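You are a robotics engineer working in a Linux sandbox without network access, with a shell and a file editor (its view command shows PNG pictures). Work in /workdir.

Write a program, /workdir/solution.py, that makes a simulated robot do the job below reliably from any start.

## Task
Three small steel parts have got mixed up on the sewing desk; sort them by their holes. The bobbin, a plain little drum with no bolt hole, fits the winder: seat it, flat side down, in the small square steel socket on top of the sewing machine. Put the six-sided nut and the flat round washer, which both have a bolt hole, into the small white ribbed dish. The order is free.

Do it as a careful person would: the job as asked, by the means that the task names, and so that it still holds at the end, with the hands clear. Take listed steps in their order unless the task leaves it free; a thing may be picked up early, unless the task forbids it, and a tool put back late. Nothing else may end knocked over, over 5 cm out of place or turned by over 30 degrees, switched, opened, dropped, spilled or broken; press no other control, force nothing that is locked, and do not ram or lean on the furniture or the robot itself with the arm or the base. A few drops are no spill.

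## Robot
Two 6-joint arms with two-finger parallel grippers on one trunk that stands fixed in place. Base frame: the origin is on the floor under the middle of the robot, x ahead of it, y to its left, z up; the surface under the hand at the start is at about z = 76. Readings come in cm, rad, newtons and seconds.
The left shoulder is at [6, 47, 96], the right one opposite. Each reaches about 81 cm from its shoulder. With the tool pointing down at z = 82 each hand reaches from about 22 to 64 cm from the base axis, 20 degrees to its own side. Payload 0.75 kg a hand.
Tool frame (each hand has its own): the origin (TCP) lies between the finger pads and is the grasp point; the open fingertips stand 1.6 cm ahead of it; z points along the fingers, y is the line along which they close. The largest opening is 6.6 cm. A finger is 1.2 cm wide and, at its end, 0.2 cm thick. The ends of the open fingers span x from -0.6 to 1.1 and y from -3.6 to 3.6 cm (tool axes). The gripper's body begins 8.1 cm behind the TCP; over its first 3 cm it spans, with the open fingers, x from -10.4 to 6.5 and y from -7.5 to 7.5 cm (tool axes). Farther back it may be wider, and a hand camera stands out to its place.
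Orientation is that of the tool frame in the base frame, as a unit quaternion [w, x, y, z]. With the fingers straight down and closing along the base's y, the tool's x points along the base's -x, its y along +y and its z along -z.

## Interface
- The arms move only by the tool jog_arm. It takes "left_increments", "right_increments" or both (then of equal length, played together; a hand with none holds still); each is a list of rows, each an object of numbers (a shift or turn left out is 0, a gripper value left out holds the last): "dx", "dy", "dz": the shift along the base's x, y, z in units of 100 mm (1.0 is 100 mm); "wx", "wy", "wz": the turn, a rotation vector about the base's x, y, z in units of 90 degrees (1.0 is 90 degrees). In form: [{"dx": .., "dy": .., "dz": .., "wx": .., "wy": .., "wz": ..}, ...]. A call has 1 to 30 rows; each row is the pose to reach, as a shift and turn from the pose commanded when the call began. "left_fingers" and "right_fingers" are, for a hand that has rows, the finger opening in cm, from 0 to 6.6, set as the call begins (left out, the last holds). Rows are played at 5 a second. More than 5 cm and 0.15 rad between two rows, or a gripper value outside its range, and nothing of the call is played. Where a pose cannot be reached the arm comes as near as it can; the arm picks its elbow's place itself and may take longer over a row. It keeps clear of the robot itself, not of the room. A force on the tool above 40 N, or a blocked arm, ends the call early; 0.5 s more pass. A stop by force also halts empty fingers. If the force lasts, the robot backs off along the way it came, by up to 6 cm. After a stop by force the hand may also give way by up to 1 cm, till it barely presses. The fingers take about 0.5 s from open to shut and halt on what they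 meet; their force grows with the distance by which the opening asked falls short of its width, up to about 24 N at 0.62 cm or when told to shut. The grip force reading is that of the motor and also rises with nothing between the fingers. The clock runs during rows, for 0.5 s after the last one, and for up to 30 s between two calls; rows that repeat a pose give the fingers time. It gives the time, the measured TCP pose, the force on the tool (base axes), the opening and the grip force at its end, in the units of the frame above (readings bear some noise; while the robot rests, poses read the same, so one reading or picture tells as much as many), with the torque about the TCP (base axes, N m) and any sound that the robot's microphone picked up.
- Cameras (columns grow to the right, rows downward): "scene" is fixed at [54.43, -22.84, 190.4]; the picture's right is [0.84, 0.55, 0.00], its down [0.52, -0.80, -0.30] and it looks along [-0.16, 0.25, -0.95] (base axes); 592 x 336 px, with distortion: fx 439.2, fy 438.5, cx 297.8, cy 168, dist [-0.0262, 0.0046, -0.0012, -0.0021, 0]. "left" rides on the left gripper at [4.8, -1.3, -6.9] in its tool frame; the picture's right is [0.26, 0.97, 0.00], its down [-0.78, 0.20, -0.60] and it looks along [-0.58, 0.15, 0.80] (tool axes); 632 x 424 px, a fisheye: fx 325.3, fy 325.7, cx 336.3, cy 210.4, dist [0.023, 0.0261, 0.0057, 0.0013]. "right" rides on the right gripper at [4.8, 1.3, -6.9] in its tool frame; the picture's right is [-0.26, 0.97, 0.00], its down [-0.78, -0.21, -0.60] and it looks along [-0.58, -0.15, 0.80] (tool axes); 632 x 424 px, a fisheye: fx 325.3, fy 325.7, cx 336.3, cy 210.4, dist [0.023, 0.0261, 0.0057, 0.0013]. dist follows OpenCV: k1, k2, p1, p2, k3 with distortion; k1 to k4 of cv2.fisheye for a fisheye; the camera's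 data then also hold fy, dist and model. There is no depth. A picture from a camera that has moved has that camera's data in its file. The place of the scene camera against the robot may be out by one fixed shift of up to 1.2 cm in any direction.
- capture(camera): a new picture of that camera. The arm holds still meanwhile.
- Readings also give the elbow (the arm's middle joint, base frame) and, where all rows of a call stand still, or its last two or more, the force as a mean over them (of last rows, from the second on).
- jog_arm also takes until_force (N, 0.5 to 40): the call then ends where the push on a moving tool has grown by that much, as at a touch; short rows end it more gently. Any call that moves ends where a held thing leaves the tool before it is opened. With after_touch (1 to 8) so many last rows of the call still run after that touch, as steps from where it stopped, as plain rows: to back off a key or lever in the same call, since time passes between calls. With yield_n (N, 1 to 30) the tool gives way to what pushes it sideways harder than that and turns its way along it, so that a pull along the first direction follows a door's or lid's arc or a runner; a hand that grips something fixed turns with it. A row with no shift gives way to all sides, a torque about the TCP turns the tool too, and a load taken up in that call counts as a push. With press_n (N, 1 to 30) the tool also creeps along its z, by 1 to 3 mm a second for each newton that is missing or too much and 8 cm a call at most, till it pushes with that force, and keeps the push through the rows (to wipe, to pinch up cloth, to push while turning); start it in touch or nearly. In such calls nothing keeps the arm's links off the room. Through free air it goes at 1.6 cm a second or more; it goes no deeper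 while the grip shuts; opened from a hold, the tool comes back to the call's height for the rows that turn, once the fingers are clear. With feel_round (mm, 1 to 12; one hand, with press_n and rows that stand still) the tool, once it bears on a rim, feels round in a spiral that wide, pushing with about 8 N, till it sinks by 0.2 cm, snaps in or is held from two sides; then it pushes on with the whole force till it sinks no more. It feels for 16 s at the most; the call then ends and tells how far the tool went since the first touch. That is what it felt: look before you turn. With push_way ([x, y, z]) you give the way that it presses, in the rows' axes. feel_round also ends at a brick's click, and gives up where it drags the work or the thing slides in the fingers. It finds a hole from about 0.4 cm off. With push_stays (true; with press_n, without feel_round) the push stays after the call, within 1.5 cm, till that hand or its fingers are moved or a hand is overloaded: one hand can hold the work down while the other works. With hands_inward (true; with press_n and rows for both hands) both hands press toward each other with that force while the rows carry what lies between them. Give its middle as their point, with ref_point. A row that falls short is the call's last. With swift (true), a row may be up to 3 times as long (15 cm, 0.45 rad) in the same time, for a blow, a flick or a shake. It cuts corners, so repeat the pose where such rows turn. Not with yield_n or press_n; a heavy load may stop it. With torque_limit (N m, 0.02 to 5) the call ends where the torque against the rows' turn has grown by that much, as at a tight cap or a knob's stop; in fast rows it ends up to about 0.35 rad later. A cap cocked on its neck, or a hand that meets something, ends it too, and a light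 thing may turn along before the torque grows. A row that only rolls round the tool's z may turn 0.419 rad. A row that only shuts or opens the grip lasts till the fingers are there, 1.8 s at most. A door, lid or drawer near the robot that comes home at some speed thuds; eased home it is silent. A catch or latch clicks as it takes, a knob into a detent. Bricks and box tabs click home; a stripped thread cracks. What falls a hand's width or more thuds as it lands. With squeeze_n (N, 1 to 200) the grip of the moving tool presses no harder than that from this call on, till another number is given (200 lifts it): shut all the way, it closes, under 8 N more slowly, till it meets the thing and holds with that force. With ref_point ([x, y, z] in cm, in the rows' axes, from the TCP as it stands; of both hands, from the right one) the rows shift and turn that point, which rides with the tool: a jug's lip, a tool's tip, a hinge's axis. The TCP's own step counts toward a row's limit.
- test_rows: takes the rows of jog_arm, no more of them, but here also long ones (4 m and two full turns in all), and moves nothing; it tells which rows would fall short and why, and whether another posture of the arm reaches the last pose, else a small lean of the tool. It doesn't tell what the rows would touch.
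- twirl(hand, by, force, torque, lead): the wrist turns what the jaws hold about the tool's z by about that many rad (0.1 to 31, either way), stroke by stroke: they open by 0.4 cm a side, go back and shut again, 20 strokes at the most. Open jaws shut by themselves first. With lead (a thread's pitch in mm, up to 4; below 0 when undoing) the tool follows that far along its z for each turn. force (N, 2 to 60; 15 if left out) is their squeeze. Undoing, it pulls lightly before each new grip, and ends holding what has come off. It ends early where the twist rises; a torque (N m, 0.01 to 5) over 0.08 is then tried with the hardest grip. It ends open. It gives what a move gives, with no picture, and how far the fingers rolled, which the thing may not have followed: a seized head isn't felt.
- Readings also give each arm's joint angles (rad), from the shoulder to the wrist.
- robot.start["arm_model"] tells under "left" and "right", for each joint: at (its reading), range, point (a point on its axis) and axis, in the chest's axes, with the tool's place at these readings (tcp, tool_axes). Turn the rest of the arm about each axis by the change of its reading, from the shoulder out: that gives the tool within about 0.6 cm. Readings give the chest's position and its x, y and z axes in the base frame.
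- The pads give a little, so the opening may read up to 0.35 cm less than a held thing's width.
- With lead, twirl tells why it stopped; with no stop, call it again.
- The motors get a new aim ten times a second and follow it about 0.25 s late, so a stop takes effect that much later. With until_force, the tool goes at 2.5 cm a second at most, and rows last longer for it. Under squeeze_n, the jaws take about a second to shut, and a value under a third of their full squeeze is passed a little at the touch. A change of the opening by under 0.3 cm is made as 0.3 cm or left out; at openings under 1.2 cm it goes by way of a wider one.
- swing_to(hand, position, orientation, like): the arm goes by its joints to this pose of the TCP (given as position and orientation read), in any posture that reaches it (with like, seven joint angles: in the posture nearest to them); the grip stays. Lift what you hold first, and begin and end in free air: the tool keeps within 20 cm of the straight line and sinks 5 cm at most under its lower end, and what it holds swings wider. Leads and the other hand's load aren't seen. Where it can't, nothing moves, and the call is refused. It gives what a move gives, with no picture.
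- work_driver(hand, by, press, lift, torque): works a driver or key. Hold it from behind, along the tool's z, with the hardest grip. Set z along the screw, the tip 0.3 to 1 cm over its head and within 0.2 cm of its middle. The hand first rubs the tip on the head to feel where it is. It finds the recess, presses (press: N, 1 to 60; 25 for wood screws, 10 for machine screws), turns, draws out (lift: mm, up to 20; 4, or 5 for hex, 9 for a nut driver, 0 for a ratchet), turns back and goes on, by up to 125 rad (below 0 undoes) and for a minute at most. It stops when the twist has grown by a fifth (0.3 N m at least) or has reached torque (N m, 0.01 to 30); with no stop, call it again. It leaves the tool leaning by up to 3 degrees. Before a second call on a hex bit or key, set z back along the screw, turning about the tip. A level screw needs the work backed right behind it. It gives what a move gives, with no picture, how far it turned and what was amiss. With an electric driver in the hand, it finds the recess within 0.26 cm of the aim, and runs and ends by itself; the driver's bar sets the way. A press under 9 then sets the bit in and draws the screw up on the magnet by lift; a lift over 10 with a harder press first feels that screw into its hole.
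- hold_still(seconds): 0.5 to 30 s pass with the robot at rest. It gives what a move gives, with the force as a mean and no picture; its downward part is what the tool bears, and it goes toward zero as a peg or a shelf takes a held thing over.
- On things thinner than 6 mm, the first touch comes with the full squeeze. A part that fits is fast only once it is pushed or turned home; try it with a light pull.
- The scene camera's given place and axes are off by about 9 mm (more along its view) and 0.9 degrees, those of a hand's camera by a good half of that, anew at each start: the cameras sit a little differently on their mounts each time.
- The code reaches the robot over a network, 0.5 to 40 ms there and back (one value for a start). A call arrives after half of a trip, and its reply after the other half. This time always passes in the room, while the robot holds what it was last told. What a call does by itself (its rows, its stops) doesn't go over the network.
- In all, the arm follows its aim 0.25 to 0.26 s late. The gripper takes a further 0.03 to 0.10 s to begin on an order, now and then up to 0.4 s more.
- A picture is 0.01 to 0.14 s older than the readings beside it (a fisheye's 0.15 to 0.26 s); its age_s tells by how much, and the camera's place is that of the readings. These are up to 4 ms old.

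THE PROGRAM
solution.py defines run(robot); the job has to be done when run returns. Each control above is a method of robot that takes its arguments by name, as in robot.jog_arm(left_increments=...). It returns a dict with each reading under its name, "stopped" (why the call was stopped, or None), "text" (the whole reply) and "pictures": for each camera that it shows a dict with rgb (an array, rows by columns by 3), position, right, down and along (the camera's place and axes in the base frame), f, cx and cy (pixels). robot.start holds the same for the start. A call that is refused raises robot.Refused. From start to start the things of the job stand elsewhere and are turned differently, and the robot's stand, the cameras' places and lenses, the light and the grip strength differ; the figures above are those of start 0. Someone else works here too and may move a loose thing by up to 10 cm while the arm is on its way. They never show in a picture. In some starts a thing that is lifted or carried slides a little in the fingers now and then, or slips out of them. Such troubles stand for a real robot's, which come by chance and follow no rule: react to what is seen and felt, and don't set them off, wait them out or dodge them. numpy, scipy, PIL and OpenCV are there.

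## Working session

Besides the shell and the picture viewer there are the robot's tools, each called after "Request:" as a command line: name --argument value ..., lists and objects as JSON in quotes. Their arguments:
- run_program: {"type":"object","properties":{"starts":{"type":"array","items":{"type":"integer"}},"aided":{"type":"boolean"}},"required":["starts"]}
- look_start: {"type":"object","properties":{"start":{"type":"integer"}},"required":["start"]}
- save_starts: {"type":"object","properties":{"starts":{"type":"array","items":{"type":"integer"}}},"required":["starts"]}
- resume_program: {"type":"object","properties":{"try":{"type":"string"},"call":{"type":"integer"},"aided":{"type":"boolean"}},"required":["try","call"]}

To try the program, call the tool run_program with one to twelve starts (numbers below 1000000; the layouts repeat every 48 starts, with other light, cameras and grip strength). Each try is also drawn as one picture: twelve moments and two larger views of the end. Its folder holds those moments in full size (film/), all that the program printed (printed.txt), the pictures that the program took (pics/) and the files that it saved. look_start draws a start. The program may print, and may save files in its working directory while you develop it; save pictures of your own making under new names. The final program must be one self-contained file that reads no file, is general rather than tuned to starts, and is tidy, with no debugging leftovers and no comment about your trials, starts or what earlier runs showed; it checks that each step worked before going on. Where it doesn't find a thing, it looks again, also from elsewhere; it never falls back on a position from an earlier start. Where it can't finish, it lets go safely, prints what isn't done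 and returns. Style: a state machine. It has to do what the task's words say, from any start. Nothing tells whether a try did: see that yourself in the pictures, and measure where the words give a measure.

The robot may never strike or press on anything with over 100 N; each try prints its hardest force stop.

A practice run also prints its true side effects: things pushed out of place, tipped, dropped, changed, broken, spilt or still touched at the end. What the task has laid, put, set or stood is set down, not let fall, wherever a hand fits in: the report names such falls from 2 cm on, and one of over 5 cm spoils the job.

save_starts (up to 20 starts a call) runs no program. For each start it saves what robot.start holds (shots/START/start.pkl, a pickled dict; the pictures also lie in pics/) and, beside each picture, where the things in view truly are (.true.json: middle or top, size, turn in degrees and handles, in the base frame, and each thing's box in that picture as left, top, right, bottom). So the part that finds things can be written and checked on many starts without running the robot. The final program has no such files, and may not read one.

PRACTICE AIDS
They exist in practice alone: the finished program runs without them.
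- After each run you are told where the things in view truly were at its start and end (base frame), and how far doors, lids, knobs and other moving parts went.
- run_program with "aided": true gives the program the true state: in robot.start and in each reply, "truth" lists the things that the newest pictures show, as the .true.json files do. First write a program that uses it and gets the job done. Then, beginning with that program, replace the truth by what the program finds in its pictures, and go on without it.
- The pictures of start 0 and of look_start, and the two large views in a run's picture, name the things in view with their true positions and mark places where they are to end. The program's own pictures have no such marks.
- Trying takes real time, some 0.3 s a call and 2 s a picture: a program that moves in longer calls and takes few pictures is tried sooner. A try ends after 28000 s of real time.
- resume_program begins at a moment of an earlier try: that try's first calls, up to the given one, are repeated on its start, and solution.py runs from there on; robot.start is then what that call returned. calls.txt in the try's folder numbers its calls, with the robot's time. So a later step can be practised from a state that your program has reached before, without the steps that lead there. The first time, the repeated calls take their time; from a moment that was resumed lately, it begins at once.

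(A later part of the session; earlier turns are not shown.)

```bash
cd /workdir && ls && wc -l src/*.py && cat src/f_job.py
```

```text
build.sh
dev
pics
runs
shots
solution.py
src
src_015
src_016b
start0
summ.py
  147 src/a_geom.py
  184 src/b_calib.py
  265 src/c_see.py
  126 src/d_arm.py
  122 src/e_plan.py
  470 src/f_job.py
 1314 total


# ---------------------------------------------------------------- the job

DESK_HEIGHT = 76.0
HOVER = 9.0
MOST_TRIES = 10
GOALS = {"washer": "dish", "nut": "dish", "bobbin": "socket"}
# Views over the desk for the right arm: bearing, distance from the shoulder, height, lean, way of the lean, roll.
SURVEY = ((0, 24, 116, 0, 0, 0), (28, 22, 114, -8, 0, 0), (66, 30, 114, -8, 0, 0), (58, 36, 115, 15, -70, -20),
          (50, 38, 114, 0, 0, 60), (52, 54, 114, 35, 0, 155), (24, 48, 114, 25, 0, 155), (35, 34, 115, 18, 75, 40))
# Per part: width in the grip, opening to come down with, height of the fingertips, overlap of the pads, cost of a lean.
GRIP = {"bobbin": (2.1, 4.0, 0.4, 0.8, 2.0), "nut": (1.9, 3.6, 0.1, 0.55, 4.0), "washer": (3.0, 4.6, 0.0, 0.12, 14.0)}
HEADINGS = np.radians(np.arange(0, 360, 10))
LEANS = np.radians(np.arange(-30, 46, 5))


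def survey_posture(side, bearing, distance, height, lean, way, roll):
    mirror = 1 if side == "right" else -1
    bearing, way, roll = np.radians([bearing, way, roll]) * mirror
    axes = turn(2, bearing + way) @ turn(1, -np.radians(lean)) @ turn(2, -way) @ tool_axes(0, 0) @ turn(2, roll)
    tcp = SHOULDER[side] * [1, 1, 0] + turn(2, bearing) @ [distance, 0, height]
    return inverse(SHOULDER[side], tcp, axes)


def lean_of(axes):
    return np.arcsin(-axes[..., 2, 0])


class Job:
    """The state machine: each state does one step, checks it and returns the next state."""

    def __init__(self, robot):
        self.calibration = Calibration(robot.start, SHOULDER, DESK_HEIGHT)
        self.room = Room(self.calibration)
        self.arms = {side: Arm(robot, side, self.calibration) for side in SIDES}
        self.arm, self.part, self.goal = self.arms["right"], None, None
        self.done, self.tries, self.surveys = set(), dict.fromkeys(GOALS, 0), 0
        self.first_seen, self.last_seen, self.in_dish = {}, {}, {}
        self.rest = None                      # a free place on the desk for the part
        self.tcp = self.axes = None           # the pose that the hand is heading for
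        self.held = self.lean = None          # the held part's foot in the tool frame, the hand's lean when it took it
        self.socket_views = []

    # ------------------------------------------------------------ moving and looking

    def go(self, arm, q, pace=0.8):
        arm.follow(self.room.route(arm.side, arm.q, q, arm.gap), pace)

    def park(self, arm):
        home = survey_posture(arm.side, *SURVEY[0])
        if np.abs(arm.q - home).max() > 0.1:
            self.go(arm, home)

    def take_turn(self, side):
        """Makes this the working arm, with the other one out of its way."""
        self.park(self.arms[SIDES[1 - SIDES.index(side)]])
        self.arm = self.arms[side]

    def look_from(self, q):
        self.go(self.arm, q)
        return self.arm.look(self.held is not None)

    def look_at(self, target, sight, distance):
        q, cost = self.room.viewpoint(self.arm.side, target, sight, distance, self.arm.q)
        if not np.isfinite(cost):
            raise Setback("no place to look from")
        return self.look_from(q)

    def locate(self, views):
        """Notes where the views show the loose parts and the dish; returns the names of those found."""
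        wanted = set(SHAPES) - self.done - {self.part if self.held is not None else None}
        seen = [(name, np.r_[pose, score]) for view in views
                for name, pose, score in sightings(view, self.calibration.desk) if score > 0.8 and name in wanted]
        found = {name for name, _ in seen}
        for name in found:
            own = np.array([fit for kind, fit in seen if kind == name])
            together = np.linalg.norm(own[:, None, :2] - own[:, :2], axis=2) < 1.0
            group = own[together[(together @ own[:, 4]).argmax()]]
            self.room.things[name] = group[group[:, 4].argmax(), :4]
            self.first_seen.setdefault(name, self.room.things[name][:3])
        return found

    def refit(self, name, view):
        """Measures a thing anew in a close view; returns how far it lies from where it was thought to be."""
        before = self.room.things[name]
        pose, score = fit_on_desk(view, name, before[:3], 0.3 if name == "dish" else 0.6)
        note(f"refit {name} {pose - before} {score:.2f}")
        if score > 0.7:
            self.room.things[name] = pose
        elif name not in self.locate([view]):
            self.lose(name, before)
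            raise Setback(f"the {name} is not where it was")
        return np.linalg.norm(self.room.things[name][:2] - before[:2])

    def lose(self, name, place):
        self.room.things.pop(name, None)
        self.last_seen[name] = np.r_[place[:2], self.calibration.desk]

    def missing(self):
        return ({self.part if self.held is None else None, self.goal} & set(SHAPES)) - set(self.room.things)

    def watch(self, socket, first):
        """Measures the socket and the held bobbin in one picture: its foot and its axis in the socket's frame."""
        self.check_grip()
        view, (tcp, axes), rot = self.arm.look(), self.arm.pose, turn(2, socket[3])
        expected = socket[:3] + rot @ THREAD[0]
        tip, contrast = find_thread(view, expected, socket[3], 0.5 if first else 0.12)
        if contrast > 0.08:
            socket[:3] += tip - expected
        upright = tool_axes(0, self.lean)[2]
        poles = axes @ turn(1, np.radians([-4, 0, 4] if first else np.arange(-20, 21, 4))) @ upright
        middle = tcp + axes @ (self.held + 0.6 * upright)
        seen, pole, score = fit_bobbin([view], middle, poles, (0.4, 0.6, 0.3) if first else (0.15, 0.35, 0))
        note(f"  watch c{contrast:.2f} {(tip - expected) @ rot} s{score:.2f} {(seen - middle) @ rot}")
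        if score > 0.2:
            self.held, middle = self.held + (seen - middle) @ axes, seen
        return (middle - 0.6 * UP - socket[:3]) @ rot, pole @ rot

    # ------------------------------------------------------------ handling

    def gripping(self):
        return -0.6 < self.arm.gap - GRIP[self.part][0] < 0.35

    def check_grip(self):
        if not self.gripping():
            raise Setback(f"the {self.part} is not in the grip")

    def withdraw(self, distance):
        tcp, axes = self.arm.pose
        self.arm.slide(withdrawn(tcp, axes, 1.2), axes, learn=0)
        self.arm.slide(withdrawn(tcp, axes, distance), axes, 0.5)

    def lower(self, tcp, touch):
        """Brings the TCP down to a place in short steps; with `touch` on till it rests on what is there."""
        arm, unanswered, lightest = self.arm, 0.0, np.inf
        for _ in range(20):
            miss, lightest = tcp - arm.pose[0], min(lightest, arm.force[2])
            aside = np.linalg.norm(miss[:2])
            bearing = unanswered > 0.7 or unanswered > 0.1 and arm.force[2] > lightest + 6
            if aside < 0.2 and (bearing or miss[2] > -0.12 and not touch):
                return
            step = np.clip(-miss[2] - 0.6 * (aside > 0.15), 0.2 * (touch and aside < 0.2), 0.5) * (not bearing)
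            arm.shift(np.r_[0.8 * miss[:2], -step])
            unanswered = max(unanswered + step - (tcp - arm.pose[0] - miss)[2], 0) * (miss[2] > -0.5)
            note(f"  lower {step:.2f} {arm.pose[0] - tcp} {unanswered:.2f} F{arm.force[2]:.0f}")

    def take(self, foot, axes):
        """Comes down on the part that stands at `foot` and shuts the fingers on it."""
        tcp = grasp_position(foot, axes, *GRIP[self.part][2:4])
        self.arm.slide(tcp + 1.2 * UP, axes)
        self.lower(tcp, self.part == "washer")
        note(f"down {self.arm.pose[0] - tcp} lean {np.degrees(lean_of(axes)):.0f}")
        self.arm.fingers(0)
        note(f"gap {self.arm.gap} {self.arm.pose[0] - tcp}")
        here, facing = self.arm.pose
        self.held, self.lean = (foot - here) @ facing * [1, 0, 1], lean_of(facing)
        note(None, held=self.held)
        self.lose(self.part, foot)
        self.check_grip()

    def release(self):
        self.check_grip()
        self.arm.fingers(GRIP[self.part][0] + 0.7)
        self.held = None
        self.lose(self.part, self.arm.pose[0])
        self.withdraw(HOVER)
        self.arm.fingers(WIDE_OPEN)

    # ------------------------------------------------------------ choosing poses

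    def grasps(self, side, foot):
        """Poses with the fingers about the part when it stands at `foot`: TCP, axes and cost."""
        _, opening, tip_height, overlap, lean_cost = GRIP[self.part]
        heading, lean = (a.ravel() for a in np.meshgrid(HEADINGS, LEANS))
        axes = tool_axes(heading, lean)
        tcp = grasp_position(foot, axes, tip_height, overlap)
        return tcp, axes, self.room.stance(side, tcp, axes, opening, self.part) + lean_cost * lean ** 2

    def desk_spots(self, side):
        return self.grasps(side, self.rest + 0.3 * UP)

    def dish_spots(self, side):
        """Poses that put the part on the dish's floor, beside what is there already."""
        dish, (width, _, tip_height, overlap, _) = self.room.things["dish"], GRIP[self.part]
        heading, lean, ahead = (a.ravel() for a in np.meshgrid(HEADINGS[::2], LEANS[::2], np.arange(-1.8, 1.9, 0.9)))
        axes = tool_axes(heading, lean)
        offset = ahead[:, None] * np.c_[np.cos(heading), np.sin(heading), 0 * heading]
        tcp = grasp_position(dish[:3] + offset + DISH_FLOOR * UP, axes, tip_height + 0.7, overlap)
        cost = self.room.stance(side, tcp, axes, width + 0.7, self.part) + 3 * lean ** 2
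        for other in self.in_dish.values():
            cost += 2 * np.maximum(2.6 - np.linalg.norm(offset - other, axis=1), 0)
        if not self.in_dish:
            cost += 2 * np.maximum(0.9 - np.abs(ahead), 0)
        return tcp, axes, cost

    def seats(self, side):
        """Poses that put the bobbin on the socket's floor, with the fingers on either side of the thread."""
        socket, leans = self.room.machine, LEANS if self.held is None else [self.lean]
        heading, lean = (a.ravel() for a in np.meshgrid(socket[3] + np.radians(np.arange(0, 360, 5)), leans))
        axes = tool_axes(heading, lean)
        tcp = (grasp_position(socket[:3], axes, *GRIP["bobbin"][2:4]) if self.held is None
               else socket[:3] - apply(axes, self.held))
        room = finger_distance((socket[:3] + THREAD[1:] @ turn(2, socket[3]).T - tcp[:, None]) @ axes, 2.1).min(1)
        cost = np.where(room > 0.25, 5 * np.maximum(1 - room, 0) ** 2, np.inf)
        able = np.isfinite(cost)
        cost[able] += self.room.stance(side, tcp[able] + 1.3 * UP, axes[able], 2.8)
        return tcp, axes, cost

    def onward(self, side, q, lean):
        """Poses at the goal, and the cost of each for a part taken in each of the postures q."""
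        tcp, axes, cost = {"desk": self.desk_spots, "dish": self.dish_spots, "socket": self.seats}[self.goal](side)
        tcp, axes, cost = (a[np.isfinite(cost)] for a in (tcp, axes, cost))
        travel = np.linalg.norm((self.calibration.joints(side, tcp, axes) - q[:, None]) * JOINT_WEIGHT, axis=2)
        tilt = np.abs(lean_of(axes) - lean[:, None])
        tilt_cost = np.where(tilt < 0.06, 0, np.inf) if self.part == "bobbin" else 3 * tilt ** 2
        return tcp, axes, cost + 1.5 * travel + tilt_cost

    def best_grasp(self, side):
        """The best grasp from which this arm can also bring the part to the goal: cost, TCP and axes."""
        tcp, axes, cost = self.grasps(side, self.room.things[self.part][:3])
        q, able = self.calibration.joints(side, tcp, axes), np.isfinite(cost)
        cost[able] += (self.onward(side, q[able], lean_of(axes[able]))[2].min(1, initial=np.inf)
                       + np.linalg.norm((q[able] - self.arms[side].q) * JOINT_WEIGHT, axis=1))
        best = cost.argmin()
        return cost[best], tcp[best], axes[best]

    # ------------------------------------------------------------ states

    def survey(self):
        """Looks over the desk with both hands' cameras, calibrates them and finds the things."""
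        swivel = np.array([0, 0, 0, 0, 0, -25]) * self.surveys
        self.surveys += 1
        for side, arm in self.arms.items():
            arm.anchor()
            for station in SURVEY:
                arm.follow([survey_posture(side, *station + swivel)])
                self.calibration.add(arm.look())
            arm.follow([survey_posture(side, *SURVEY[0])])
        agreed = self.calibration.solve(np.r_[np.geomspace(30, 0.7, 16), [0.7] * 3])
        machine, votes = find_machine(self.calibration.views, self.calibration.desk + MACHINE_HEIGHT)
        note(f"agreed {agreed} votes {votes:.1f} machine {machine}")
        if agreed < 150 or votes < 2.5:
            return self.survey if self.surveys < 3 else None
        self.room.machine = machine
        self.locate(self.calibration.views)
        note(f"found {list(self.room.things)}", x=self.calibration.x, machine=machine, things=dict(self.room.things))
        return self.choose

    def choose(self):
        """Picks the next part and the arm for it; if no arm can take it to its goal, it is moved on the desk first."""
        left = [part for part in GOALS if part not in self.done and self.tries[part] < MOST_TRIES]
        if not left:
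            return self.finish
        self.part, self.goal = left[0], GOALS[left[0]]
        self.tries[self.part] += 1
        if self.missing():
            return self.search
        for self.goal, self.rest in ((self.goal, self.room.things[self.part][:3]), ("desk", self.first_seen[self.part])):
            costs = {side: self.best_grasp(side)[0] for side in SIDES}
            note(f"{self.part} to {self.goal} {np.array(list(costs.values()))}")
            if np.isfinite(min(costs.values())):
                self.take_turn(min(costs, key=costs.get))
                inspected = any(view.side == self.arm.side for view in self.socket_views)
                return self.inspect if self.goal == "socket" and not inspected else self.approach
        self.tries[self.part] = MOST_TRIES
        return self.choose

    def search(self):
        """Looks for a missing thing: about where it was last, then all over the desk."""
        name, onward = min(self.missing()), self.choose if self.held is None else self.carry
        if name in self.last_seen:
            for offset in np.vstack([np.zeros(3), ring(10, count=5)]):
                q, cost = self.room.viewpoint(self.arm.side, self.last_seen[name] + offset, -UP, 28, self.arm.q)
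                if np.isfinite(cost) and name in self.locate([self.look_from(q)]):
                    return onward
        for side in SIDES if self.held is None else [self.arm.side]:
            self.take_turn(side)
            for station in SURVEY:
                if name in self.locate([self.look_from(survey_posture(side, *station))]):
                    return onward
        self.tries[self.part] += MOST_TRIES // 2
        if self.held is not None:
            self.goal = "desk"
        return onward

    def inspect(self):
        """Measures the socket from three sides."""
        socket = self.room.machine
        way = unit((socket[:3] - self.arm.shoulder) * [1, 1, 0])
        views = [self.look_at(socket[:3], sight, 14) for sight in
                 (turn(2, 0.8) @ way - 1.2 * UP, turn(2, -0.8) @ way - 1.2 * UP, -UP)]
        pose, _ = fit_socket(views, socket, 1.0, 0.1)
        pose, strength = fit_socket(views, pose, 0.3, 0.1)
        note(f"socket {pose - socket} {strength:.2f}", socket=pose)
        if strength < 0.5:
            raise Setback("the socket does not show")
        self.room.machine, self.socket_views = pose, views
        return self.approach

    def approach(self):
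        """Comes near the part in two steps and measures it after each."""
        arm, views = self.arm, []
        if self.goal == "socket":
            views.append(self.look_at(self.room.things[self.part][:3], -UP, 17))
            if self.refit(self.part, views[-1]) > 3:
                return self.choose
        arm.fingers(GRIP[self.part][1])
        for distance, pace in ((HOVER, 0.8), (4.0, 0.4)):
            cost, tcp, self.axes = self.best_grasp(arm.side)
            if not np.isfinite(cost):
                return self.choose
            self.go(arm, arm.joints(withdrawn(tcp, self.axes, distance), self.axes), pace)
            views.append(arm.look())
            if self.refit(self.part, views[-1]) > 1.0:
                return self.choose
        if self.goal == "socket":
            shape = SHAPES[self.part]
            self.room.things[self.part] = fit_edges(views, "warmth", shape.silhouette, self.room.things[self.part],
                                                    (1, 1, 0.1, 1e-3), (0.4, 0.2, 0.15), shape.band)[0]
        return self.grasp

    def grasp(self):
        self.take(self.room.things[self.part][:3], self.axes)
        return self.carry

    def carry(self):
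        """Lifts the part and brings it over its goal in one move."""
        arm = self.arm
        tcp, axes, cost = self.onward(arm.side, arm.q[None], np.array([self.lean]))
        if not np.isfinite(cost).any():
            self.goal = "desk"
            raise Setback("the goal is out of reach")
        self.tcp, self.axes = tcp[cost.argmin()], axes[cost.argmin()]
        here, facing = arm.pose
        low = np.clip(self.calibration.desk + HOVER + TIP_Z - here[2], 0, HOVER)
        out = [arm.joints(withdrawn(here, facing, share * low), facing) for share in (0.13, 0.4, 0.7, 1)]
        into = [arm.joints(withdrawn(self.tcp, self.axes, distance), self.axes)
                for distance in ((HOVER, 6.0, 4.0) if self.goal == "socket" else (6.0, 4.6))]
        arm.follow([*out, *self.room.route(arm.side, out[-1], into[0], arm.gap), *into[1:]])
        self.check_grip()
        return {"desk": self.put_down, "dish": self.deliver, "socket": self.seat}[self.goal]

    def put_down(self):
        self.arm.slide(self.tcp, self.axes)
        self.release()
        return self.choose

    def deliver(self):
        before = self.room.things["dish"]
        if self.refit("dish", self.arm.look(holding=True)) > 1.0:
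            return self.carry
        self.arm.slide(self.tcp + self.room.things["dish"][:3] - before[:3], self.axes, 0.4)
        note(f"at {self.arm.pose[0] - self.tcp} lean {np.degrees(lean_of(self.axes)):.0f}")
        self.release()
        return self.check_dish

    def check_dish(self):
        """Looks into the dish for all that should lie there; what does not is still to do."""
        if "dish" not in self.room.things:
            return self.choose
        wanted, self.in_dish = {self.part, *self.in_dish}, {}
        for slant in np.vstack([np.zeros(3), ring(0.3, count=3)]):
            view = self.look_at(self.room.things["dish"][:3] + DISH_FLOOR * UP, slant - UP, 18)
            self.refit("dish", view)
            floor = self.room.things["dish"][:3] + DISH_FLOOR * UP
            for part in wanted - set(self.in_dish):
                foot, score = find_part(view, part, floor, DISH_WALL - SHAPES[part].radius)
                note(f"in dish {part} {foot - floor} {score:.2f}")
                if score > 0.4:
                    self.in_dish[part] = foot - floor
            self.done = (self.done - wanted) | set(self.in_dish)
            if wanted <= self.done | self.locate([view]):
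                break
        return self.choose

    def seat(self):
        """Lowers the bobbin into the socket in short steps, clear of the thread; where it is held up, it feels about."""
        arm, socket = self.arm, self.room.machine.copy()
        rot, feelers = turn(2, socket[3]), np.vstack([np.zeros(3), ring(0.2, count=4), ring(0.35, count=8)])
        foot, _ = self.watch(socket, True)
        arm.slide(arm.pose[0] + rot @ ([0, -0.3, 2.1] - foot), self.axes)
        unanswered, pressed = 0.0, 0
        for _ in range(45):
            foot, pole = self.watch(socket, False)
            height, tilt = foot[2], np.linalg.norm(pole[:2])
            note(f"  insert {foot} {pole[:2]} {unanswered:.2f} {pressed} F{np.linalg.norm(arm.force):.0f}")
            if height + tilt < min(0.3 + 0.03 * pressed, 0.5):
                self.release()
                return self.check_socket
            aim = [0, -0.3 if height > 1.35 else -0.09, 0] + feelers[pressed // 4] + 0.7 * pole * (tilt > 0.1)
            miss = (aim - foot) * [1, 1, 0]
            aside = np.linalg.norm(miss)
            lowest = 0.0 if aside < 0.1 or height < 0.5 else 0.85 if aside < 0.25 else 1.8
            step, before = np.clip(height - lowest, 0, 0.4) * (unanswered < 0.55), arm.pose[0]
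            if not arm.shift(rot @ (0.8 * miss) - step * UP):
                unanswered = step = 0.0
            unanswered = max(unanswered + step - (before - arm.pose[0])[2], 0) * (height < 1.0 or pressed > 0)
            pressed += unanswered >= 0.55
        raise Setback("the bobbin does not go into the socket")

    def check_socket(self):
        """Looks whether the bobbin stands on the socket's floor; one that sits on the rim or beside it is taken again."""
        socket = self.room.machine[:3]
        views = [self.look_from(view.q) for view in self.socket_views[::-1]]
        foot, score = find_part(views[0], "bobbin", socket, 4.0)
        note(f"on machine {foot - socket} {score:.2f}")
        if score < 0.42:
            return self.choose
        poles = unit(UP + np.vstack([np.zeros(3), ring(0.3, count=8)]))
        middle, pole, score = fit_bobbin(views, foot + 0.8 * UP, poles, (0.3, 0.3, 0.45))
        foot = middle - 0.6 * UP
        note(f"seated {foot - socket} {pole} {score:.2f}")
        if np.linalg.norm((foot - socket)[:2]) < 0.5 and foot[2] - socket[2] < 0.2:
            self.done.add("bobbin")
            return self.choose
        self.tries["bobbin"] += 1
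        if self.tries["bobbin"] > MOST_TRIES:
            return self.choose
        self.arm.fingers(3.2)
        tcp = grasp_position(foot, self.axes, *GRIP["bobbin"][2:4])
        self.go(self.arm, self.arm.joints(withdrawn(tcp, self.axes, HOVER), self.axes))
        self.arm.slide(withdrawn(tcp, self.axes, 2.0), self.axes)
        self.take(foot, self.axes)
        self.withdraw(4.0)
        return self.carry

    def recover(self):
        """After a setback: gets the hand clear, then goes on from what it holds."""
        arm = self.arm
        if self.room.machine is None:
            return self.survey if self.surveys < 3 else None
        dropped = self.held is not None and not self.gripping()
        if dropped:
            self.held = None
            self.lose(self.part, arm.pose[0])
        if self.held is None and arm.gap < 3:
            arm.fingers(3)
        _, room, _, height = self.room.clearance(arm.side, arm.q[None], arm.gap)[:, 0]
        if min(room, height) < 3:
            self.withdraw(6.0)
        if self.held is None:
            arm.fingers(WIDE_OPEN)
            at_goal = dropped and height > 1.0
            return {"dish": self.check_dish, "socket": self.check_socket}.get(at_goal and self.goal, self.choose)
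        self.tries[self.part] += 1
        if self.tries[self.part] > MOST_TRIES:
            self.goal = "desk"
        return self.search if self.missing() else self.carry

    def finish(self):
        for arm in self.arms.values():
            self.park(arm)


def run(robot):
    job = Job(robot)
    state = job.survey
    for _ in range(250):
        note(None, state=state.__name__)
        try:
            state = state()
        except Setback as setback:
            note(f"SETBACK {setback}")
            state = job.recover
        if not state:
            break
    for part, goal in GOALS.items():
        if part not in job.done:
            print(f"Not done: the {part} is not in the {goal}.")
```

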